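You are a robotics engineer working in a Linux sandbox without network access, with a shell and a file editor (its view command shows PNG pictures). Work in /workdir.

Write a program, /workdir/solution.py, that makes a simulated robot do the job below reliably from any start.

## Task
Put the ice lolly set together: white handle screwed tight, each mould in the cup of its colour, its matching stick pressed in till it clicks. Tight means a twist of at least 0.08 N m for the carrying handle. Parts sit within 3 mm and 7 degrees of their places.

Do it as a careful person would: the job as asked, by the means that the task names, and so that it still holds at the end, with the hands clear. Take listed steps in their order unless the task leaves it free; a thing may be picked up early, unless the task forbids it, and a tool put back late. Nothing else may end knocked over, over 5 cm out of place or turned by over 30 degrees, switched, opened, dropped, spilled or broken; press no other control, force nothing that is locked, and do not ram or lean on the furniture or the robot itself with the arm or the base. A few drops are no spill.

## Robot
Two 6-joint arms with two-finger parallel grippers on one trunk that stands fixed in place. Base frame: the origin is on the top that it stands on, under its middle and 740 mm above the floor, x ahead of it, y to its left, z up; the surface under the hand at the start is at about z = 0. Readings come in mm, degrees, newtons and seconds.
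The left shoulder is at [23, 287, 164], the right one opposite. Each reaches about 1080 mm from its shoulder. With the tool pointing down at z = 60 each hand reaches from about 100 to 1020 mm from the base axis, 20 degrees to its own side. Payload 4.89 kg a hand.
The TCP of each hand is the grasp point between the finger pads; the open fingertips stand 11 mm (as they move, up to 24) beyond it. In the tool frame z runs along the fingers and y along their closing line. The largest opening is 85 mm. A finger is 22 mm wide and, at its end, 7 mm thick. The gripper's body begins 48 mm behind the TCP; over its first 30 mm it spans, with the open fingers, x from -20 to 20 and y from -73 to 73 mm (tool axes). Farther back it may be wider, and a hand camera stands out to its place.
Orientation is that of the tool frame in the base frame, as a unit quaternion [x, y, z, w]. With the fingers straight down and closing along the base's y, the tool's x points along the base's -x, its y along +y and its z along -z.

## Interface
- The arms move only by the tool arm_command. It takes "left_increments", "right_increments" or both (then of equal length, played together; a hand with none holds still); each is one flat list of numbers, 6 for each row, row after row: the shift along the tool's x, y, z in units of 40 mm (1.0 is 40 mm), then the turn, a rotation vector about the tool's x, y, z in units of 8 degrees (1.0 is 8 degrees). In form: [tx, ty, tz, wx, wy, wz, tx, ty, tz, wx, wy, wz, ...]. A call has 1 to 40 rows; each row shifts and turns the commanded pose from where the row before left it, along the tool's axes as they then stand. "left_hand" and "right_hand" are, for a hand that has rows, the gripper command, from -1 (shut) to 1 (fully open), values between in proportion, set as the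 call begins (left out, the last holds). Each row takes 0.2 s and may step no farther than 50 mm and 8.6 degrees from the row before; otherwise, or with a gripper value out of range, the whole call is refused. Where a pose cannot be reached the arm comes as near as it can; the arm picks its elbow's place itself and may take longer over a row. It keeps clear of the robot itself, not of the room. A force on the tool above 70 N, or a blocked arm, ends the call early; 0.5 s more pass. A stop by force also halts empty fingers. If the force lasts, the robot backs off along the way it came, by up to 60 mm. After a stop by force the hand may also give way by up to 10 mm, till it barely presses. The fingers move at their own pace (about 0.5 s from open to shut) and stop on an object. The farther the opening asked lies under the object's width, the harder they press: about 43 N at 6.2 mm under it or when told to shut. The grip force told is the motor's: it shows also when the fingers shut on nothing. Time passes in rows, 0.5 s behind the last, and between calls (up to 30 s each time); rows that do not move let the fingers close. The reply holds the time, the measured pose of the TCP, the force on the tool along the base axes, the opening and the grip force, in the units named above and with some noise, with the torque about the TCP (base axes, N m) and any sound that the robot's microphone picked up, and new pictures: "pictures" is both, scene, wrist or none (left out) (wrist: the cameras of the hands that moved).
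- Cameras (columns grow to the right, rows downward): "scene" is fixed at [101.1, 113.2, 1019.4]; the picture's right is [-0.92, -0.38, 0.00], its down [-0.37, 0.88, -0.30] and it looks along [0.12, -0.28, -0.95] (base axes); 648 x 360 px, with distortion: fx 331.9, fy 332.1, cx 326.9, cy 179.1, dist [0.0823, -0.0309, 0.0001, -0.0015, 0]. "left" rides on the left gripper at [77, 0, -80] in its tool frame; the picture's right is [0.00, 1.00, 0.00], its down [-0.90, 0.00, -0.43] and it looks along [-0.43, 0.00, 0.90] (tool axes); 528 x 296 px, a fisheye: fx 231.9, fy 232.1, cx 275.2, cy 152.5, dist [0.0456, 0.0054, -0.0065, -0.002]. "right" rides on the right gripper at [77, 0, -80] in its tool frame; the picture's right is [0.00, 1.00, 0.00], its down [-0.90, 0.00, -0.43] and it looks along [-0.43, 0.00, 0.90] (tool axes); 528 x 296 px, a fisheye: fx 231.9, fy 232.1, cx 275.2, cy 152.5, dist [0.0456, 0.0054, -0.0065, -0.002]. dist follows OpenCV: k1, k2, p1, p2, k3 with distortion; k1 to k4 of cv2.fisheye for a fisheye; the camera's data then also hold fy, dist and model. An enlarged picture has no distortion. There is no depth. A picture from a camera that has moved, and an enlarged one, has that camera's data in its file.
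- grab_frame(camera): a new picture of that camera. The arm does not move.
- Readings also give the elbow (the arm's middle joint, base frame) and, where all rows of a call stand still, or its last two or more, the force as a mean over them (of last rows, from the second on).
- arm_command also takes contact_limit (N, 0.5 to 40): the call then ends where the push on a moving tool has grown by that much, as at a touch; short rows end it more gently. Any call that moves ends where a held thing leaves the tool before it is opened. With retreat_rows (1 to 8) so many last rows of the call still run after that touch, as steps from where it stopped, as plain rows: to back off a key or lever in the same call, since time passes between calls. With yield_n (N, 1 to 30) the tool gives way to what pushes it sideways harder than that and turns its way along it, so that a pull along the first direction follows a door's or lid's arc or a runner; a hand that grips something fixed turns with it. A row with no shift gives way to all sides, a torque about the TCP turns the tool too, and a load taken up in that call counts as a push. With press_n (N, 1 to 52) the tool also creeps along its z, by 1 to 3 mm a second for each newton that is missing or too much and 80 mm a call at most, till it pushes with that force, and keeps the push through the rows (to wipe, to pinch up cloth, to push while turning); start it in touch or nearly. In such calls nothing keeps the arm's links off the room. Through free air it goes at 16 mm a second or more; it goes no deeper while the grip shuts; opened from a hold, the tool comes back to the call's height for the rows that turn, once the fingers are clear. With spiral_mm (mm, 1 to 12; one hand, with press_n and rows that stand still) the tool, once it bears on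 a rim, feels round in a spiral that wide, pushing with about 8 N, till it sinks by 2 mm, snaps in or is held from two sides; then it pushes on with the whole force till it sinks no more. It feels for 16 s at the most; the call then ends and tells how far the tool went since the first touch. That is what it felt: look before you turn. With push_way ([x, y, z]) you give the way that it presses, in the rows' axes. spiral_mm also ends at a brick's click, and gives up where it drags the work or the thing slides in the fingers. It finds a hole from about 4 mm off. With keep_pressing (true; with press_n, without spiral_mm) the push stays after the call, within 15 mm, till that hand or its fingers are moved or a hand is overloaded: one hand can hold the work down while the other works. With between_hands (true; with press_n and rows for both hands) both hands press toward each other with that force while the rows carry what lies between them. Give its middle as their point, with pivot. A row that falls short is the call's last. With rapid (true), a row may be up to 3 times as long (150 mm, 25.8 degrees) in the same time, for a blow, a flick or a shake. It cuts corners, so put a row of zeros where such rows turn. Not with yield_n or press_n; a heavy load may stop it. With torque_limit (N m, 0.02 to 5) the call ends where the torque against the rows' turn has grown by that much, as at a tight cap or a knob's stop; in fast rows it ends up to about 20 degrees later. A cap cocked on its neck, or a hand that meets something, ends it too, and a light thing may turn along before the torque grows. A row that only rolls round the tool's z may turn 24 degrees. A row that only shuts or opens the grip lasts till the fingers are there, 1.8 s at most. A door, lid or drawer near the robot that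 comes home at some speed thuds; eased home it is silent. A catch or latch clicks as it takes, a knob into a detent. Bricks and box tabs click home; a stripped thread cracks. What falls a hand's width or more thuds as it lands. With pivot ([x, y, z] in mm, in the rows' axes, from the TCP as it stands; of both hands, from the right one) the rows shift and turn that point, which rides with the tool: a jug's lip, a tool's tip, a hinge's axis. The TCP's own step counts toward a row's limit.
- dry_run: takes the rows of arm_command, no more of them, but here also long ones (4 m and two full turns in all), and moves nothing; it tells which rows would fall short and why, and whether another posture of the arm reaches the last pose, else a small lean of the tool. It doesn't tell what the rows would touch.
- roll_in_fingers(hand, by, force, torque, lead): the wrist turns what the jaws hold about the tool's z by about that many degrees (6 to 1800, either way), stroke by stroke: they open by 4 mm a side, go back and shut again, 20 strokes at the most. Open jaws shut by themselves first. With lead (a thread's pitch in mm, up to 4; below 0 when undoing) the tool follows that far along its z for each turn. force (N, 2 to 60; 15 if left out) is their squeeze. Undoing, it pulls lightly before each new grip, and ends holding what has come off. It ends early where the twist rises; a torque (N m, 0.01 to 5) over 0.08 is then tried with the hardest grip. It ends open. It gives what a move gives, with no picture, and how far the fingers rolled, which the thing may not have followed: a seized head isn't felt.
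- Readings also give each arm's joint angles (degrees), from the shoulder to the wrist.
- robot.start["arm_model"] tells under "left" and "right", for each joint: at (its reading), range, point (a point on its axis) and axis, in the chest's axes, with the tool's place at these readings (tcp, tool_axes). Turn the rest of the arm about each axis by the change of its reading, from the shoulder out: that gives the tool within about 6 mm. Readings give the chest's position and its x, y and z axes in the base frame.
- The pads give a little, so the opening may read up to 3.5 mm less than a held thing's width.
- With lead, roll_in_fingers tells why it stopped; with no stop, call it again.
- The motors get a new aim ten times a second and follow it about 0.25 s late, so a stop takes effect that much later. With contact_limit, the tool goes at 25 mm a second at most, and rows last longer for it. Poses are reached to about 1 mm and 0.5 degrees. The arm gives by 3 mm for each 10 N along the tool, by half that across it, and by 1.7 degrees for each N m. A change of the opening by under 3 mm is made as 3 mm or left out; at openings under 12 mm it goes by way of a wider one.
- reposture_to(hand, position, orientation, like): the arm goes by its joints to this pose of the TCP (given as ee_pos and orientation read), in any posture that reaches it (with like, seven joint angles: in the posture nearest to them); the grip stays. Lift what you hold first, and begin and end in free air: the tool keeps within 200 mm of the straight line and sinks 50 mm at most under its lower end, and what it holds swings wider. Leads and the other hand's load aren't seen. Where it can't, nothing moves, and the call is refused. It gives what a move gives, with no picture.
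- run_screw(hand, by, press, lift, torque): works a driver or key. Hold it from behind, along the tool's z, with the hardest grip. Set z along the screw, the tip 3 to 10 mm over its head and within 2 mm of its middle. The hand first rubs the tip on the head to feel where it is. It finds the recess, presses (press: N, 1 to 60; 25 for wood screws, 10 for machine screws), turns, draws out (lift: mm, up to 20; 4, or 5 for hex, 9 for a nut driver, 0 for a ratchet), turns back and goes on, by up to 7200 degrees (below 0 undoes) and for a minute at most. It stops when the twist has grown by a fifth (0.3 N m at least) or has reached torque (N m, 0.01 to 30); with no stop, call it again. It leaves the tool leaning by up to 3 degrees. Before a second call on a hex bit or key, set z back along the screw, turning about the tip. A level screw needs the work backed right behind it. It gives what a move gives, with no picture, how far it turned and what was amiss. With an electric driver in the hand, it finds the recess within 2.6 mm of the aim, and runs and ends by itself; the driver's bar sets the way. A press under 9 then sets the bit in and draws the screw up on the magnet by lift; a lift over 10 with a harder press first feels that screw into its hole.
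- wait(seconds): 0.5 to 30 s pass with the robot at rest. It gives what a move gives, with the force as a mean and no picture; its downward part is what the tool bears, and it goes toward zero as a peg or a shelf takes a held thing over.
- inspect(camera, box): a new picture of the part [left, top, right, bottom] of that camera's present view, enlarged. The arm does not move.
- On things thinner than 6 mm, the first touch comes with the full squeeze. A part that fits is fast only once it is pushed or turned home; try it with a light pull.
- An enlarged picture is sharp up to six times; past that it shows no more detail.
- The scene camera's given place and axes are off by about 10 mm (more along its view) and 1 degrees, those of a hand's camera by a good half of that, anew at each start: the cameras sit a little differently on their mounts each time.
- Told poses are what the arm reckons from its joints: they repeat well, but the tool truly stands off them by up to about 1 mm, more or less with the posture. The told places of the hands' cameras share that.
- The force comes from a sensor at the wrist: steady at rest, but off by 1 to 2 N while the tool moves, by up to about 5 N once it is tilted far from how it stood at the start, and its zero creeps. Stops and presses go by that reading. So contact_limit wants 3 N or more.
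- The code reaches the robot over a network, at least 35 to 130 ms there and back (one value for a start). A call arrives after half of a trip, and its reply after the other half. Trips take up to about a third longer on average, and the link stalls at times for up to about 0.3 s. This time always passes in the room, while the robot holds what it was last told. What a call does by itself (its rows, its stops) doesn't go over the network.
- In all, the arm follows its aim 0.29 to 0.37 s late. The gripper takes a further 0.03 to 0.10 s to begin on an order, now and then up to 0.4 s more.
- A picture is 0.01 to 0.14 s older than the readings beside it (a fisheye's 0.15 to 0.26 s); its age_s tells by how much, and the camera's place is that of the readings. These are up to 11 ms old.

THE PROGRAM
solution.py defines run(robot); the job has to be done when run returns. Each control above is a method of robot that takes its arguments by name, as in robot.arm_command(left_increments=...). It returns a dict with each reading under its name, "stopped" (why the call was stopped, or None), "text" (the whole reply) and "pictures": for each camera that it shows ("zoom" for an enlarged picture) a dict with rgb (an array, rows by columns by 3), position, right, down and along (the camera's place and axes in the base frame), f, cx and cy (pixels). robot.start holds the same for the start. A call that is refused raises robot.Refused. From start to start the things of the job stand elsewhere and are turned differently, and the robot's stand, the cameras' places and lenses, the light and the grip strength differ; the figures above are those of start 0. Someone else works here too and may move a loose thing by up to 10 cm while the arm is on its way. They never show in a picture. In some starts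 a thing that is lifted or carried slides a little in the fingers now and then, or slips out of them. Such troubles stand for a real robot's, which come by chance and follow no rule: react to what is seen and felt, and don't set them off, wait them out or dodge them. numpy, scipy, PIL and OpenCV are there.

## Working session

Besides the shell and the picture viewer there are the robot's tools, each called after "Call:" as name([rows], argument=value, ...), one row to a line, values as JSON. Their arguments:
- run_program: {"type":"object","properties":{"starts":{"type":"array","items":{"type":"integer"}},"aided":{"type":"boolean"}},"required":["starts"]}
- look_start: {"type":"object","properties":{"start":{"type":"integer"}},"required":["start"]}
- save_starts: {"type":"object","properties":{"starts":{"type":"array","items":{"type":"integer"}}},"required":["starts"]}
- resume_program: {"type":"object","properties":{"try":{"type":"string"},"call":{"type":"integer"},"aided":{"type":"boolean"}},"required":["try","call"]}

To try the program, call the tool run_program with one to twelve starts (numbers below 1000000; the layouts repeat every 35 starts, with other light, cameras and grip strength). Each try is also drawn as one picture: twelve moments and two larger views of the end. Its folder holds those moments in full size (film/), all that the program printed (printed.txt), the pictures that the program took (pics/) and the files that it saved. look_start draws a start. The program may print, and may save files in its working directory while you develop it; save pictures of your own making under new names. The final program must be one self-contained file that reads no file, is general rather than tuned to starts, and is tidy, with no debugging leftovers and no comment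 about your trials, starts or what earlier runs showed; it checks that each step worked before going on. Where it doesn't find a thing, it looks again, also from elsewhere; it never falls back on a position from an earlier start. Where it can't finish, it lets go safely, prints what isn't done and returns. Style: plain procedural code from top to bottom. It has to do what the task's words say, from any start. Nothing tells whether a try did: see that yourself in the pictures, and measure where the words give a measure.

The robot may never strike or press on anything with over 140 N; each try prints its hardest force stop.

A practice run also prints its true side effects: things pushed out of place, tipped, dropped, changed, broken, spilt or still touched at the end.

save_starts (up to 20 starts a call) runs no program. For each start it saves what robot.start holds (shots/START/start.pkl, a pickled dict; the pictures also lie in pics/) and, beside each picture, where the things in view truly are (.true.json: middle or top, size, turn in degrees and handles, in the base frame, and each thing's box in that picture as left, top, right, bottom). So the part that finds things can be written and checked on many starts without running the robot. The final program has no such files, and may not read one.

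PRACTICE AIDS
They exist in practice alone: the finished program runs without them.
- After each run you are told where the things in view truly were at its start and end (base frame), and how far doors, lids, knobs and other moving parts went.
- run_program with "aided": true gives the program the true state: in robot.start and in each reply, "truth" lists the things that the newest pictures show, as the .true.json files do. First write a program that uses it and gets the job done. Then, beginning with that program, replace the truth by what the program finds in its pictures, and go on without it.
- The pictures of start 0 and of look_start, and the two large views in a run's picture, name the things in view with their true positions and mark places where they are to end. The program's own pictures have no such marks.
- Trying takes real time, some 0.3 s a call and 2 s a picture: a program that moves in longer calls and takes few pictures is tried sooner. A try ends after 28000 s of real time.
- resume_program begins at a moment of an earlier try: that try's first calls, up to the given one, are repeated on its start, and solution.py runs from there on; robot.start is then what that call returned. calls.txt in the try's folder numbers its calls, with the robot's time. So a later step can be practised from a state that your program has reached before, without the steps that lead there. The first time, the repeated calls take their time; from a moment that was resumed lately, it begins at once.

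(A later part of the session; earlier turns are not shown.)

```bash
cd /workdir && cat -n src/c_survey.py; cat -n src/c_grasp.py
```

```text
     1	
     2	
     3	# ---------------------------------------------------------------- looking round
     4	
     5	PARK = {"left": shift(380, 340, 340) @ turn(y=180), "right": shift(400, -320, 340) @ turn(y=180)}
     6	# Camera place, the point it looks at, and the way the fingers point from it.
     7	SURVEY = {"left": [((330, 270, 440), (290, 210, 0), 0), ((400, 90, 400), (330, 20, 0), -90),
     8	                   ((130, 90, 400), (200, 60, 0), 75), ((210, -110, 320), (250, -100, 0), -20)],
     9	          "right": [((350, -330, 440), (320, -300, 0), 0), ((420, -150, 400), (330, -160, 0), 90),
    10	                    ((150, -150, 400), (220, -170, 0), -75), ((230, 10, 320), (260, -10, 0), 20)]}
    11	
    12	
    13	def park(robot, hand):
    14	    if np.linalg.norm(tool_pose(hand)[:3, 3] - PARK[hand][:3, 3]) > 10:
    15	        travel(robot, hand, PARK[hand])
    16	
    17	
    18	def tour(robot, hand, viewpoints, subject=None):
    19	    """Pictures from those of the viewpoints that the camera can get to: wide ones, or close ones of a thing."""
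    20	    views = []
    21	    park(robot, OTHER[hand])
    22	    for eye, target, heading in viewpoints:
    23	        goal = frame(eye, np.subtract(target, eye), turn(z=heading)[:3, 1]) @ inv(cameras[hand]["on tool"])
    24	        if rate(hand, [[goal]], now[hand + "_width"], held.get(hand))[0] > 10:
    25	            travel(robot, hand, goal, rest=2)
    26	            views.append(close_view(robot, hand, extent(subject, things[subject])) if subject else wide_view(robot, hand))
    27	    return views
    28	
    29	
    30	def extent(name, pose):
    31	    return apply(pose, np.vstack([corners(piece) for piece in SHAPES[kind(name)]]))
    32	
    33	
    34	def move_stand(pose):
    35	    things["stand"] = pose
    36	    things.update({name: place(name) for name in done})
    37	
    38	
    39	def in_place(views, name):
    40	    """Whether a part that has been set in is seen there."""
    41	    return support(views, name, fit(views, name, place(name), (1,) * 6, reaches=(3, 2, 1))) > 0.25
    42	
    43	
    44	def look_round(robot, spread=0):
    45	    """Wide views of the table by both cameras; with a spread (mm), from other places than usual."""
    46	    views = []
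    47	    for hand in sorted(HANDS, key=lambda hand: -np.linalg.norm(tool_pose(hand)[:3, 3] - PARK[hand][:3, 3])):
    48	        aside = DICE.normal(0, [spread, spread, 0], (len(SURVEY[hand]), 3))
    49	        views += tour(robot, hand, [(eye + off, target + 1.5 * off, heading)
    50	                                    for (eye, target, heading), off in zip(SURVEY[hand], aside)])
    51	    if len(views) < 2:
    52	        raise Failed("the cameras cannot get over the table")
    53	    return views
    54	
    55	
    56	def first_survey(robot):
    57	    """Finds the furniture and the stand, and tunes both cameras on the stand.  Gives the wide views."""
    58	    views = look_round(robot, 40 * (setbacks["survey"] > 0))
    59	    for hand in {view["hand"] for view in views}:
    60	        cameras[hand]["mount"] = np.eye(4)
    61	        balance_colours(hand, [view for view in views if view["hand"] == hand])
    62	    things["stand"] = scan_for_stand(views)
    63	    calibrate(views)
    64	    if support(views, "stand", things["stand"]) < 0.5:
    65	        del things["stand"]
    66	        raise Failed("the stand is not to be seen")
    67	    find_furniture(views)
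    68	    middle = things["stand"][:3, 3]
    69	    near = [(middle + turn(z=heading)[:3, :3] @ [-60, 0, 250], middle, heading) for heading in (-60, 60)]
    70	    calibrate(views + [view for hand in (views[-1]["hand"], views[0]["hand"]) for view in tour(robot, hand, near, "stand")])
    71	    return views
    72	
    73	
    74	def survey(robot):
    75	    """Looks over the whole table, checks the parts that are in place, and finds the others."""
    76	    if "stand" not in things:
    77	        views = first_survey(robot)
    78	    else:
    79	        views = look_round(robot)
    80	        poses = [fit(views, "stand", pose, ON_TABLE) for pose in (things["stand"], scan_for_stand(views))]
    81	        move_stand(max(poses, key=lambda pose: support(views, "stand", pose)))
    82	        find_furniture(views)
    83	    for name in sorted(done, reverse=True):
    84	        covered = kind(name) == "mould" and name.replace("mould", "stick") in done
    85	        if not covered and not in_place(views, name):
    86	            done.remove(name)
    87	            setbacks[name] += 1
    88	    last_seen = {name: things.pop(name, None) for name in PARTS if name not in done and name not in in_hands()}
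    89	    for spread, enough in ((0, 0.55), (60, 0.48), (90, 0.42)):
    90	        missing = [name for name in last_seen if name not in things]
    91	        if spread and any(setbacks[name] < PATIENCE for name in missing):
    92	            views = views[:8] + look_round(robot, spread)
    93	        for name in missing:
    94	            pose = search(views, name, last_seen[name], enough)
    95	            if pose is not None:
    96	                things[name] = pose
     1	
     2	
     3	# ---------------------------------------------------------------- choosing grasps and places
     4	
     5	# For a part held by its top end: where the fingertips come on its axis, and the opening to take and leave it with.
     6	TOP_GRASP = {"mould": (19, 48), "stick": (19, 30), "handle": (31, 44)}
     7	# For a part picked up from the side: places on its axis, the best first, with the opening to take it with.
     8	SIDE_GRASPS = {"mould": [(-14, 50), (-26, 46), (22, 52)], "stick": [(-28, 24), (-20, 24), (-36, 24), (30, 34)],
     9	               "handle": [(-5, 32), (-22, 32), (12, 32), (45, 46)]}
    10	LOOK_GAP = 40   # how far short of a grasp the hand stops to look
    11	ENTRY = {"handle": 12, "mould": 18, "stick": 51}   # how far above its seat a part begins to go in
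    12	HOVER = 22      # how far above that it is aimed
    13	ROLLS = np.arange(0, 360, 15)
    14	
    15	
    16	def top_grasp(name, roll, lean=0):
    17	    """The tool's pose in the part's frame when it holds the part by the top end."""
    18	    return shift(z=TOP_GRASP[kind(name)][0] + 11.5) @ turn(z=roll) @ turn(y=180 + lean) @ shift(z=-12)
    19	
    20	
    21	def held_by_top(in_hand):
    22	    return in_hand[2, 2] < -0.9 and in_hand[2, 3] > 20
    23	
    24	
    25	def rate(hand, ways, width, load=None, ignore=()):
    26	    """The least clearance on each of several short ways of the tool (steps, ways, 4, 4), with the other arm parked;
    27	    very low where a step is out of reach."""
    28	    parked = solve(OTHER[hand], [PARK[OTHER[hand]]])[0][0]
    29	    q, gap = None, np.inf
    30	    for goals in ways:
    31	        q, good = solve(hand, goals, q)
    32	        gap = np.minimum(gap, np.where(good, clearance(hand, q, width, load, ignore, parked), -1000.0))
    33	    return gap
    34	
    35	
    36	def approach(goals, backs):
    37	    """The ways that lead along the tool's axis to the goals."""
    38	    return [goals @ shift(z=-back) for back in backs]
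    39	
    40	
    41	def rate_rolls(hand, name, in_hand):
    42	    """For each turn of a held part about its axis: the tool's pose at the part's place, and the clearance there."""
    43	    goals = np.array([place(name) @ turn(z=roll) @ inv(in_hand) for roll in ROLLS])
    44	    ways = [shift(z=rise) @ goals for rise in (0, 25, 50, ENTRY[kind(name)] + HOVER)]
    45	    return goals, rate(hand, ways, TOP_GRASP[kind(name)][1], ignore=[name])
    46	
    47	
    48	def choose_roll(hand):
    49	    """How to turn a held part about its axis to set it in.  Sticks go parallel, as the leaflet shows, where they can."""
    50	    name, in_hand = held[hand]
    51	    goals, gap = rate_rolls(hand, name, in_hand)
    52	    if gap.max() < 1.5:
    53	        return None
    54	    outward = goals[:, :2, 0] @ (place(name) - things["stand"])[:2, 3] / CUP_CIRCLE
    55	    score = np.minimum(gap, 10) + 3 * outward + 12 * (ROLLS % 180 == 0) * (kind(name) == "stick")
    56	    score += np.minimum(rate(hand, [shift(z=100) @ goals], 85), 60) / 20
    57	    if kind(name) == "handle":
    58	        score -= np.maximum(arms[hand]["roll sense"] * solve(hand, goals)[0][:, 5] - 40, 0) / 10
    59	    return ROLLS[np.where(gap < 1.5, -np.inf, score).argmax()]
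    60	
    61	
    62	def near_place(name):
    63	    """Whether a loose part stands in its place already, though perhaps not pressed home."""
    64	    off = things[name][:3, 3] - place(name)[:3, 3]
    65	    return np.hypot(*off[:2]) < 5 and off[2] < 9 and things[name][2, 2] > 0.98
    66	
    67	
    68	def list_grasps(name):
    69	    """Ways to pick up a part: the tool's pose in the part's frame, the opening, and how awkward it is."""
    70	    pose = things[name]
    71	    axis = pose[:3, 2]
    72	    grasps = []
    73	    if axis[2] > 0.4:
    74	        rolls = range(0, 360, 90 if kind(name) == "stick" else 20)
    75	        leans = (0,) if kind(name) == "handle" else (0, -10, 10, -20, 20)
    76	        grasps += [(top_grasp(name, roll, lean), TOP_GRASP[kind(name)][1], abs(lean) / 2) for roll in rolls for lean in leans]
    77	    if near_place(name):
    78	        return grasps
    79	    for lean in (0, 14, 28, 40, 52):
    80	        for heading in np.degrees(np.arctan2(axis[1], axis[0])) + np.arange(0, 360, 360 if lean == 0 else 45 if lean < 20 else 24):
    81	            way = (turn(z=heading) @ turn(y=lean))[:3, :3] @ -UP
    82	            for rank, (spot, opening) in enumerate(SIDE_GRASPS[kind(name)]):
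    83	                grasp = inv(pose) @ frame(pose[:3, 3] + spot * axis, way, axis + 1e-3 * pose[:3, 0]) @ shift(z=-15)
    84	                blocks_top = spot > 15 or angle(way, -axis) < 80
    85	                cost = 10 + rank + lean / 7 + 14 * abs(way @ np.cross(axis, UP)) + 30 * blocks_top
    86	                grasps += [(grasp @ turn(z=flip + skew), opening + abs(skew) / 4, cost + abs(skew) / 2)
    87	                           for flip in (0, 180) for skew in (0, -20, 20)]
    88	    return grasps
    89	
    90	
    91	def rate_grasps(hand, name, listed):
    92	    """Those of the listed grasps for which that hand has room, each with its merit, which is 18 at the most."""
    93	    grasps, openings, costs = map(np.array, zip(*listed))
    94	    clear = rate(hand, [things[name] @ grasps], openings) > 0
    95	    if not clear.any():
    96	        return []
    97	    grasps, openings, costs, goals = grasps[clear], openings[clear], costs[clear], things[name] @ grasps[clear]
    98	    gaps = rate(hand, approach(goals, (100, LOOK_GAP, 20, 0)), openings, ignore=[name])
    99	    room = np.minimum(rate(hand, approach(goals, [100]), openings), 40)
   100	    lifted = rate(hand, [shift(z=rise) @ goals for rise in (0, 25, 50, 80)], 15, ignore=[name])
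   101	    merits = np.min([3 * gaps - 12, gaps, 0 * gaps + 14], axis=0) + room / 10 + np.clip(2 * lifted, -60, 0) - costs
   102	    return list(zip(merits[gaps > 1], grasps[gaps > 1], openings[gaps > 1]))
   103	
   104	
   105	def way_out(hand, tool, name, in_hand):
   106	    """The tool's poses on the first stretch with a part that it has gripped.  One that stands is drawn out along its
   107	    axis; one that lies is lifted, but first dragged along the table if it lies under or against something."""
   108	    axis = (tool @ in_hand)[:3, 2]
   109	    if held_by_top(in_hand) or axis[2] > 0.8:
   110	        return line(tool, shift(*axis * (60 if kind(name) == "stick" else 25)) @ tool, 25)
   111	    drags = np.vstack([[0, 0]] + [length * RING[::4] for length in (20, 45, 80)])
   112	    steps = [(share, 6) for share in (0.2, 0.4, 0.6, 0.8, 1)] + [(1, rise) for rise in (20, 35, 50, 70)]
   113	    ways = np.array([[shift(*share * drag, rise) @ tool for drag in drags] for share, rise in steps])
   114	    gaps = rate(hand, ways, 15, (name, in_hand), ignore=[name])
   115	    best = np.argmax(np.minimum(gaps, 4) - np.linalg.norm(drags, axis=1) / 25)
   116	    return list(ways[:, best] if best else ways[[6, 8], 0])
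   117	
   118	
   119	def can_fetch(robot, hand, name, grasp):
   120	    """Whether the arm can get to a grasp, and take the part away from there."""
   121	    park(robot, OTHER[hand])
   122	    goal = things[name] @ grasp
   123	    way = find_way(hand, goal @ shift(z=-100))
   124	    onward = approach(goal, (100, 70, 40, 20, 0)) + way_out(hand, goal, name, inv(grasp))
   125	    return bool(way) and in_reach(robot, hand, way[::len(way) // 25 + 1] + onward)
   126	
   127	
   128	def choose_grasp(robot, name):
   129	    """The hand, the tool's pose in the part's frame, and the opening with which to pick up a part.  The more often it
   130	    has gone wrong, the more the choice is varied."""
   131	    listed, options, refused = sorted(list_grasps(name), key=lambda grasp: grasp[2]), [], 0
   132	    cramped = {hand: 10 - np.clip(rate_rolls(hand, name, inv(top_grasp(name, 0)))[1].max(), -20, 10) for hand in HANDS}
   133	    while listed:
   134	        batch, listed = listed[:100], listed[100:]
   135	        for hand in HANDS:
   136	            far_side = 2 * (SIDE[hand] * (things[name][1, 3] - 60) < 0)
   137	            for merit, grasp, opening in rate_grasps(hand, name, batch):
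   138	                setter = hand if held_by_top(inv(grasp)) else OTHER[hand]
   139	                change = DICE.uniform(0, 3 * max(setbacks[name] - 1, 0))
   140	                options.append((merit - far_side - cramped[setter] + change, hand, grasp, opening))
   141	        options.sort(key=lambda option: option[0])
   142	        while options and refused < 30 and (not listed or options[-1][0] > 14 - listed[0][2]):
   143	            _, hand, grasp, opening = options.pop()
   144	            if can_fetch(robot, hand, name, grasp):
   145	                return hand, grasp, opening
   146	            refused += 1
   147	    raise Failed(f"no way to take hold of the {name}")
   148	
   149	
   150	def choose_meeting(giver):
   151	    """Where to pass a part on: its pose, and the taker's tool pose in the part's frame; None if it can't be done."""
   152	    name, in_hand = held[giver]
   153	    taker, tool, opening = OTHER[giver], inv(in_hand), TOP_GRASP[kind(name)][1]
   154	    square = frame([0, 0, 0], UP, -tool[:3, 2] + 1e-3 * tool[:3, 0])
   155	    slant = angle(tool[:3, 2], -UP) / 2
   156	    spots = np.array([(x, y, z, heading, lean) for x in (260, 340, 420) for y in range(-320, 321, 80)
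   157	                      for z in (130, 190, 260) for heading in (-25, 0, 25) for lean in (-10, 5)])
   158	    poses = np.array([shift(x, y, z) @ turn(z=90 * SIDE[taker] + heading) @ turn(y=slant + lean) @ turn(z=180) @ inv(square)
   159	                      for x, y, z, heading, lean in spots])
   160	    gaps = rate(giver, approach(poses @ tool, (0, 70)), 30, held[giver])
   161	    spots, poses, gaps = spots[gaps > 15], poses[gaps > 15], gaps[gaps > 15]
   162	    if len(spots) == 0:
   163	        return None
   164	    mine, radii, link = robot_spheres(giver, solve(giver, poses @ tool)[0], now[giver + "_width"] + 20)
   165	    below = poses[:, :3, 3] * [1, 1, 0] + 30 * UP
   166	    open_table = np.min([distance_to(other, pose, below) for other, pose in things.items()], axis=0)
   167	    options = []
   168	    for roll in (90, -90):
   169	        grasp = square @ top_grasp(name, roll)
   170	        ways = approach(poses @ grasp, (100, 0))
   171	        gap = np.minimum(gaps, rate(taker, ways, opening))
   172	        for goals in ways:
   173	            theirs, their_radii, their_link = robot_spheres(taker, solve(taker, goals)[0], opening)
   174	            gap = np.min([gap, gap_between(mine, radii, theirs, their_radii) + 14,
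   175	                          gap_between(mine[:, link < 6], radii[link < 6], theirs, their_radii) - 10,
   176	                          gap_between(mine, radii, theirs[:, their_link < 6], their_radii[their_link < 6]) - 10], axis=0)
   177	        scores = np.minimum(gap, 35) + np.minimum(open_table, 70) / 3 - spots[:, 2] / 10 - np.abs(spots[:, 3]) / 25
   178	        options += [(score, pose, grasp) for score, pose, room in zip(scores, poses, gap) if room > 15]
   179	    return max(options, key=lambda option: option[0])[1:] if options else None
```

```bash
cd /workdir && cat -n src/d_handle.py
```

```text
     1	
     2	
     3	# ---------------------------------------------------------------- holding parts
     4	
     5	# How far a held part may be off, along and about the tool's axes: as it was gripped, and once it has slid.
     6	AS_GRIPPED = (2, 1.5, 3, 0.5, 1.5, 0.5)
     7	SLID = (4, 2, 4, 0.7, 5, 0.5)
     8	
     9	
    10	def raise_hand(robot, hand, height):
    11	    """Takes the tool straight up, as near to that height as it gets."""
    12	    pose = tool_pose(hand)
    13	    goals = np.array([shift(z=rise) @ pose for rise in np.arange(0, max(height - pose[2, 3], 0) + 10, 10)])
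    14	    q, good = solve(hand, goals, joints(hand))
    15	    gaps = np.where(good, clearance(hand, q, now[hand + "_width"], held.get(hand), ignore=["stand", *done]), -1000)
    16	    blocked = np.flatnonzero(gaps < min(gaps[0] - 2, 1))
    17	    last = blocked[0] - 1 if len(blocked) else len(goals) - 1
    18	    if last > 0:
    19	        slide(robot, hand, goals[last], step=30)
    20	
    21	
    22	def back_off(robot, hand, distance):
    23	    slide(robot, hand, tool_pose(hand) @ shift(z=-distance))
    24	
    25	
    26	def held_pose(hand):
    27	    return tool_pose(hand) @ held[hand][1]
    28	
    29	
    30	def has_hold(hand):
    31	    return now[hand + "_width"] > 2.5 and now[hand + "_grip_force"] > 8
    32	
    33	
    34	def check_hold(hand):
    35	    if not has_hold(hand):
    36	        raise Failed(f"the {held.pop(hand)[0]} has left the {hand} hand")
    37	
    38	
    39	def grip(robot, hand, name, pose):
    40	    """Shuts the fingers on a part, which they centre and square.  Tells whether they have it."""
    41	    in_hand = inv(tool_pose(hand)) @ pose
    42	    width = set_opening(robot, hand, 0)
    43	    axis = unit(in_hand[:3, 2] * [1, 0, 1])
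    44	    spot = np.dot([0, 0, 10] - in_hand[:3, 3], axis)
    45	    least, most = {"mould": (28, 42), "stick": (10, 22) if spot > 0 else (2.5, 12),
    46	                   "handle": (25, 38) if spot > 25 else (12, 19)}[kind(name)]
    47	    if not (has_hold(hand) and least < width < most):
    48	        return False
    49	    edgewise = kind(name) == "stick" and width > (15 if spot > 0 else 7)
    50	    held[hand] = (name, frame(in_hand[:3, 3] * [1, 0, 1], axis, [0, 1, 0] if edgewise else np.cross([0, 1, 0], axis)))
    51	    return True
    52	
    53	
    54	def let_go(robot, hand, opening):
    55	    set_opening(robot, hand, opening)
    56	    things[held[hand][0]] = held_pose(hand)
    57	    del held[hand]
    58	
    59	
    60	def find_in_hand(views, hand):
    61	    """Measures how a part sits in the fingers: much as before, unless it has plainly slid.  Tells whether it is seen."""
    62	    name, in_hand = held[hand]
    63	    tool = tool_pose(hand)
    64	    pose = fit(views, name, tool @ in_hand, AS_GRIPPED, tool, reaches=(4, 3, 2, 2, 1.5, 1, 1))
    65	    to_beat = support(views, name, pose) + 0.12
    66	    if to_beat < 0.85:
    67	        offsets = np.mgrid[-15:16:3, 0:1, -12:31:3].reshape(3, -1).T @ tool[:3, :3].T
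    68	        swung = [tool @ shift(z=10) @ turn(y=swing) @ shift(z=-10) @ in_hand for swing in range(-42, 43, 7)]
    69	        rough = sorted((match(views, name, start, offsets) for start in swung), key=lambda option: -option[0])[:3]
    70	        for start in [pose] + [start for _, start in rough]:
    71	            slid = fit(views, name, start, SLID, tool)
    72	            if support(views, name, slid) > to_beat:
    73	                pose, to_beat = slid, support(views, name, slid)
    74	    seen = support(views, name, pose) > 0.3
    75	    if seen:
    76	        held[hand] = (name, inv(tool) @ pose)
    77	    return seen
    78	
    79	
    80	def pick_up(robot, name):
    81	    """Takes hold of a loose part, after a close look at it.  Gives the hand."""
    82	    for _ in range(3):
    83	        hand, grasp, opening = choose_grasp(robot, name)
    84	        set_opening(robot, hand, opening)
    85	        planned = things[name]
    86	        travel(robot, hand, planned @ grasp @ shift(z=-100), rest=0)
    87	        slide(robot, hand, planned @ grasp @ shift(z=-LOOK_GAP), rest=2)
    88	        views = [close_view(robot, hand, extent(name, planned), 8)]
    89	        pose = fit(views, name, planned, (9, 9, 0.3, 0.5, 0.5, 9))
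    90	        if support(views, name, pose) < 0.35:
    91	            raise Failed(f"the {name} is not where it was")
    92	        things[name] = pose
    93	        if alike(planned, pose, 5, 8):
    94	            break
    95	        back_off(robot, hand, 60)
    96	    goal = things[name] @ grasp
    97	    slide(robot, hand, goal @ shift(z=-LOOK_GAP), rest=0)
    98	    slide(robot, hand, goal, step=5, contact_limit=4)
    99	    if not alike(tool_pose(hand), goal, 4, 3):
   100	        back_off(robot, hand, LOOK_GAP)
   101	        raise Failed(f"something is in the way of the {name}")
   102	    if not grip(robot, hand, name, things[name]):
   103	        set_opening(robot, hand, max(opening, now[hand + "_width"] + 10))
   104	        back_off(robot, hand, LOOK_GAP)
   105	        raise Failed(f"the {hand} hand missed the {name}")
   106	    del things[name]
   107	    return hand
   108	
   109	
   110	def lift(robot, hand):
   111	    """Lifts a part that has just been gripped till it hangs clear of the others."""
   112	    follow(robot, hand, way_out(hand, tool_pose(hand), *held[hand]), rest=0)
   113	    check_hold(hand)
   114	    raise_hand(robot, hand, tool_pose(hand)[2, 3] + 95 - lowest(held[hand][0], held_pose(hand)))
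   115	    check_hold(hand)
   116	
   117	
   118	def put_down(robot, hand):
   119	    """Sets a held part down on a free spot of the table."""
   120	    name, in_hand = held[hand]
   121	    park(robot, OTHER[hand])
   122	    attitude = turn(y=180)
   123	    if held_by_top(in_hand):
   124	        attitude = turn(y=120) if kind(name) == "stick" else inv(in_hand @ shift(*inv(in_hand)[:3, 3]))
   125	    height = 25 - lowest(name, attitude @ in_hand)
   126	    goals = np.array([shift(x, y, height) @ turn(z=heading) @ attitude for heading in range(0, 360, 60)
   127	                      for x in range(160, 441, 40) for y in range(-400, 201, 40)])
   128	    middles = (goals @ in_hand)[:, :3, 3] * [1, 1, 0] + 20 * UP
   129	    room = np.min([distance_to(other, pose, middles) - 50 for other, pose in things.items()], axis=0)
   130	    room = np.minimum(room, rate(hand, [shift(z=rise) @ goals for rise in (80, 0, -25)], 85) + 15)
   131	    goal = goals[np.argmax(np.minimum(room, 50) - np.linalg.norm(middles - tool_pose(hand)[:3, 3], axis=1) / 30)]
   132	    travel(robot, hand, shift(z=80) @ goal)
   133	    slide(robot, hand, shift(z=15) @ goal, rest=0)
   134	    slide(robot, hand, shift(z=-35) @ goal, step=4, contact_limit=3)
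   135	    let_go(robot, hand, now[hand + "_width"] + 25)
   136	    back_off(robot, hand, LOOK_GAP)
   137	    raise_hand(robot, hand, 200)
   138	
   139	
   140	def meet(robot, giver):
   141	    """Holds a part out to the other hand, which comes up to it and looks.  Gives that hand's pose in the part's frame."""
   142	    name, taker = held[giver][0], OTHER[giver]
   143	    for _ in range(3):
   144	        park(robot, taker)
   145	        meeting = choose_meeting(giver)
   146	        if meeting is None:
   147	            break
   148	        pose, grasp = meeting
   149	        set_opening(robot, taker, TOP_GRASP[kind(name)][1] + 8)
   150	        travel(robot, giver, pose @ inv(held[giver][1]))
   151	        travel(robot, taker, pose @ grasp @ shift(z=-100), rest=0)
   152	        slide(robot, taker, pose @ grasp @ shift(z=-LOOK_GAP), rest=2)
   153	        seen = has_hold(giver) and find_in_hand([close_view(robot, taker, extent(name, pose), 12)], giver)
   154	        if seen and alike(pose, held_pose(giver), 8, 8):
   155	            return grasp
   156	        back_off(robot, taker, 60)
   157	        check_hold(giver)
   158	    put_down(robot, giver)
   159	    raise Failed(f"the {name} has to be taken anew")
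   160	
   161	
   162	def hand_over(robot, giver):
   163	    """Passes a part to the other hand, which takes it by its top end.  Gives that hand."""
   164	    name, taker = held[giver][0], OTHER[giver]
   165	    grasp = meet(robot, giver)
   166	    goal, opening = held_pose(giver) @ grasp, now[taker + "_width"]
   167	    slide(robot, taker, goal @ shift(z=-LOOK_GAP), rest=0)
   168	    slide(robot, taker, goal, step=5, contact_limit=4)
   169	    if not (alike(tool_pose(taker), goal, 5, 3) and grip(robot, taker, name, held_pose(giver))):
   170	        set_opening(robot, taker, opening)
   171	        back_off(robot, taker, 80)
   172	        raise Failed(f"the {taker} hand did not get the {name}")
   173	    set_opening(robot, giver, now[giver + "_width"] + 20)
   174	    del held[giver]
   175	    back_off(robot, giver, 70)
   176	    check_hold(taker)
   177	    return taker
   178	
   179	
   180	# ---------------------------------------------------------------- setting parts in
   181	
   182	def find_stand_again(views):
   183	    """Fits the stand's place anew: much as before, unless it has plainly moved or turned."""
   184	    moved = fit(views, "stand", things["stand"], ON_TABLE)
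   185	    span = 12 if support(views, "cups", moved) > 0.45 else 180
   186	    turned = max((moved @ turn(z=yaw) for yaw in range(-span, span, 2)), key=lambda pose: support(views, "cups", pose))
   187	    poses = [fit(views, "stand", pose, ON_TABLE, reaches=(2, 1.5, 1, 1)) for pose in (things["stand"], turned)]
   188	    shares = np.array([support(views, "stand", pose) + support(views, "cups", pose) for pose in poses]) + [0.1, 0]
   189	    if shares.max() < 0.6:
   190	        raise Failed("the stand is not where it was")
   191	    move_stand(poses[shares.argmax()])
   192	
   193	
   194	def look_at_stand(robot, hand, points):
   195	    """Takes a close view of the stand and of the points, and fits the stand's place anew."""
   196	    views = [close_view(robot, hand, np.vstack([extent("stand", things["stand"]), points]))]
   197	    find_stand_again(views)
   198	    return views
   199	
   200	
   201	def aim(robot, hand):
   202	    """Brings a held part over its place, by what the camera sees of both.  Gives the tool's pose with the part seated."""
   203	    name = held[hand][0]
   204	    park(robot, OTHER[hand])
   205	    check_hold(hand)
   206	    seen = find_in_hand([close_view(robot, hand, extent(name, held_pose(hand)), 12)], hand)
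   207	    roll = choose_roll(hand) if seen else None
   208	    if roll is None:
   209	        put_down(robot, hand)
   210	        raise Failed(f"the {name} has to be taken anew")
   211	    seat, hover = place(name) @ turn(z=roll), shift(z=ENTRY[kind(name)] + HOVER)
   212	    travel(robot, hand, shift(z=max(73, 150 - seat[2, 3])) @ seat @ inv(held[hand][1]), rest=2)
   213	    for _ in range(5):
   214	        check_hold(hand)
   215	        stand = things["stand"]
   216	        views = look_at_stand(robot, hand, extent(name, held_pose(hand)))
   217	        if not alike(stand, things["stand"], 20, 20):
   218	            raise Failed("the stand has moved")
   219	        find_in_hand(views, hand)
   220	        seat = place(name) @ turn(z=roll)
   221	        if kind(name) == "stick":
   222	            mould = name.replace("stick", "mould")
   223	            found = fit(views, mould, place(mould), (1, 1, 0.1, 1, 1, 0.1), reaches=(3, 2, 1.5, 1, 1))
   224	            seat[:2, 3] = (found @ shift(z=41))[:2, 3]
   225	        if alike(hover @ seat, held_pose(hand), 4, 4):
   226	            break
   227	        slide(robot, hand, hover @ seat @ inv(held[hand][1]), rest=2)
   228	    return seat @ inv(held[hand][1])
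   229	
   230	
   231	def height_over_seat(hand):
   232	    return held_pose(hand)[2, 3] - SEAT_HEIGHT[kind(held[hand][0])]
   233	
   234	
   235	def press(robot, hand, force, **options):
   236	    """Pushes straight down."""
   237	    follow(robot, hand, [], press_n=force, push_way=list(-tool_pose(hand)[2, :3]), **options)
   238	
   239	
   240	def set_in(robot, hand):
   241	    """Lowers a held part into its place, till it bears there."""
   242	    name = held[hand][0]
   243	    clicked.discard(name)
   244	    for _ in range(3):
   245	        goal = aim(robot, hand)
   246	        slide(robot, hand, shift(z=tool_pose(hand)[2, 3] - goal[2, 3]) @ goal, rest=0)
   247	        slide(robot, hand, shift(z=ENTRY[kind(name)] + 6) @ goal)
   248	        touched = slide(robot, hand, shift(z=-8) @ goal, step=3, contact_limit=5)
   249	        check_hold(hand)
   250	        if touched and name not in clicked and height_over_seat(hand) > (9 if kind(name) == "handle" else 4):
   251	            press(robot, hand, 10, rest=3, spiral_mm=4)
   252	            check_hold(hand)
   253	        if name in clicked or (touched and height_over_seat(hand) < 9):
   254	            return
   255	        slide(robot, hand, shift(z=ENTRY[kind(name)] + HOVER - height_over_seat(hand)) @ tool_pose(hand))
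   256	    raise Failed(f"the {name} does not go in")
   257	
   258	
   259	def press_home(robot, hand):
   260	    """Presses a stick in, harder each time, till it clicks."""
   261	    name = held[hand][0]
   262	    for force in (12, 22, 35):
   263	        if name not in clicked:
   264	            press(robot, hand, force, rest=8)
   265	    return name in clicked
   266	
   267	
   268	def twist(robot, hand, degrees, step, **options):
   269	    """Rolls the tool about its own z.  Gives why it stopped, or None."""
   270	    count = max(1, int(np.ceil(abs(degrees) / step)))
   271	    rows = [0, 0, 0, 0, 0, float(degrees) / count / 8] * count + [0] * 12
   272	    now.update(robot.arm_command(**{hand + "_increments": rows}, **options))
   273	    return now["stopped"]
   274	
   275	
   276	def grip_knob(robot, hand, over_knob):
   277	    """Turns the open hand back and grips the handle's knob anew.  A grip on the way, at a right angle to the last one,
   278	    centres the stand under the hand.  Gives the twist that the hand read while it was open."""
   279	    for roll in (-80, -170):
   280	        set_opening(robot, hand, TOP_GRASP["handle"][1])
   281	        slide(robot, hand, frame(over_knob, -UP, tool_pose(hand)[:3, 0]), rest=0)
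   282	        twist(robot, hand, roll - wrist_roll(hand), 24)
   283	        resting = now[hand + "_ft_torque"][2]
   284	        if not 26 < set_opening(robot, hand, 0) < 32:
   285	            return None
   286	    return resting
   287	
   288	
   289	def screw_tight(robot, hand):
   290	    """Screws the handle onto the stud, stroke by stroke.  The push keeps the stand from turning along."""
   291	    start = tool_pose(hand)
   292	    axis = frame((held_pose(hand) @ shift(z=-60))[:3, 3], -UP, start[:3, 0])
   293	    first_turn = [axis @ turn(z=degrees) @ inv(axis) @ start for degrees in np.arange(6, min(120, 170 - wrist_roll(hand)), 6)]
   294	    at_end = follow(robot, hand, first_turn, press_n=8, torque_limit=0.15)
   295	    over_knob = np.array([*axis[:2, 3], SEAT_HEIGHT["handle"] + top_grasp("handle", 0)[2, 3] + 3])
   296	    for _ in range(9):
   297	        resting = grip_knob(robot, hand, over_knob)
   298	        if resting is None:
   299	            break
   300	        for _ in range(6 if at_end else 0):
   301	            twist(robot, hand, 7, 2, press_n=12)
   302	            if now[hand + "_ft_torque"][2] - resting > 0.2:
   303	                return True
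   304	        at_end = twist(robot, hand, 165 - wrist_roll(hand), 12, press_n=10, torque_limit=0.15)
   305	    return False
   306	
   307	
   308	def assemble(robot, name):
   309	    """Takes a part from where it is to its place, makes it fast, and looks whether it sits there."""
   310	    for hand in list(held):
   311	        if held[hand][0] != name:
   312	            put_down(robot, hand)
   313	    if not held and name not in things:
   314	        raise Failed(f"the {name} is not to be seen")
   315	    seated = not held and near_place(name)
   316	    hand = next(iter(held)) if held else pick_up(robot, name)
   317	    if not seated:
   318	        lift(robot, hand)
   319	        if not held_by_top(held[hand][1]):
   320	            hand = hand_over(robot, hand)
   321	        set_in(robot, hand)
   322	    fast = True
   323	    if kind(name) == "handle":
   324	        fast = screw_tight(robot, hand)
   325	    elif kind(name) == "stick":
   326	        fast = press_home(robot, hand) or seated
   327	    let_go(robot, hand, TOP_GRASP[kind(name)][1])
   328	    back_off(robot, hand, 45)
   329	    if not fast:
   330	        raise Failed(f"the {name} is not fast yet")
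   331	    done.add(name)
   332	    things[name] = place(name)
   333	    raise_hand(robot, hand, 190)
   334	    if not in_place(look_at_stand(robot, hand, extent(name, place(name))), name):
   335	        raise Failed(f"the {name} does not seem to sit in its place")
   336	
   337	
   338	# ---------------------------------------------------------------- the job
   339	
   340	def next_part():
   341	    """The part to go on with.  Of the first kind that is not finished: the one in a hand, else one that has fallen onto
   342	    the stand, else the least troublesome."""
   343	    todo = [name for name in PARTS if name not in done and setbacks[name] < PATIENCE
   344	            and (kind(name) != "stick" or name.replace("stick", "mould") in done)]
   345	    todo = [name for name in todo if kind(name) == kind(todo[0])]
   346	    on_stand = [name for name in todo if name in things and np.hypot(*(things[name] - things["stand"])[:2, 3]) < 100]
   347	    return min(todo, key=lambda name: (name not in in_hands(), setbacks[name] - 3 * (name in on_stand)), default=None)
   348	
   349	
   350	def recover(robot):
   351	    """After a step that failed: takes note of what the hands still hold, and raises them."""
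   352	    now.update(robot.wait(seconds=1))
   353	    for hand in sorted(HANDS, key=lambda hand: hand in held):
   354	        if hand in held and not has_hold(hand):
   355	            del held[hand]
   356	        raise_hand(robot, hand, 200)
   357	
   358	
   359	def run(robot):
   360	    now.update(robot.start)
   361	    load_arms(robot.start)
   362	    load_cameras(robot.start)
   363	    things.update(room=np.eye(4), walls=shift(760, -535), leaflet=shift(455) @ turn(y=36))
   364	    for hand in HANDS:
   365	        slide(robot, hand, shift(z=max(0, 350 - tool_pose(hand)[2, 3])) @ tool_pose(hand), step=45)
   366	    while setbacks["survey"] < PATIENCE:
   367	        name = "survey"
   368	        try:
   369	            survey(robot)
   370	            if not next_part():
   371	                break
   372	            while name := next_part():
   373	                assemble(robot, name)
   374	        except (Failed, robot.Refused) as trouble:
   375	            print(f"{name}: {trouble}")
   376	            setbacks[name] += 1
   377	            recover(robot)
   378	    for hand in HANDS:
   379	        try:
   380	            if hand in held:
   381	                put_down(robot, hand)
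   382	            park(robot, hand)
   383	        except (Failed, robot.Refused) as trouble:
   384	            print(trouble)
   385	    missing = [name for name in PARTS if name not in done]
   386	    print("Not done: " + ", ".join(missing) if missing else "The set is put together.")
```

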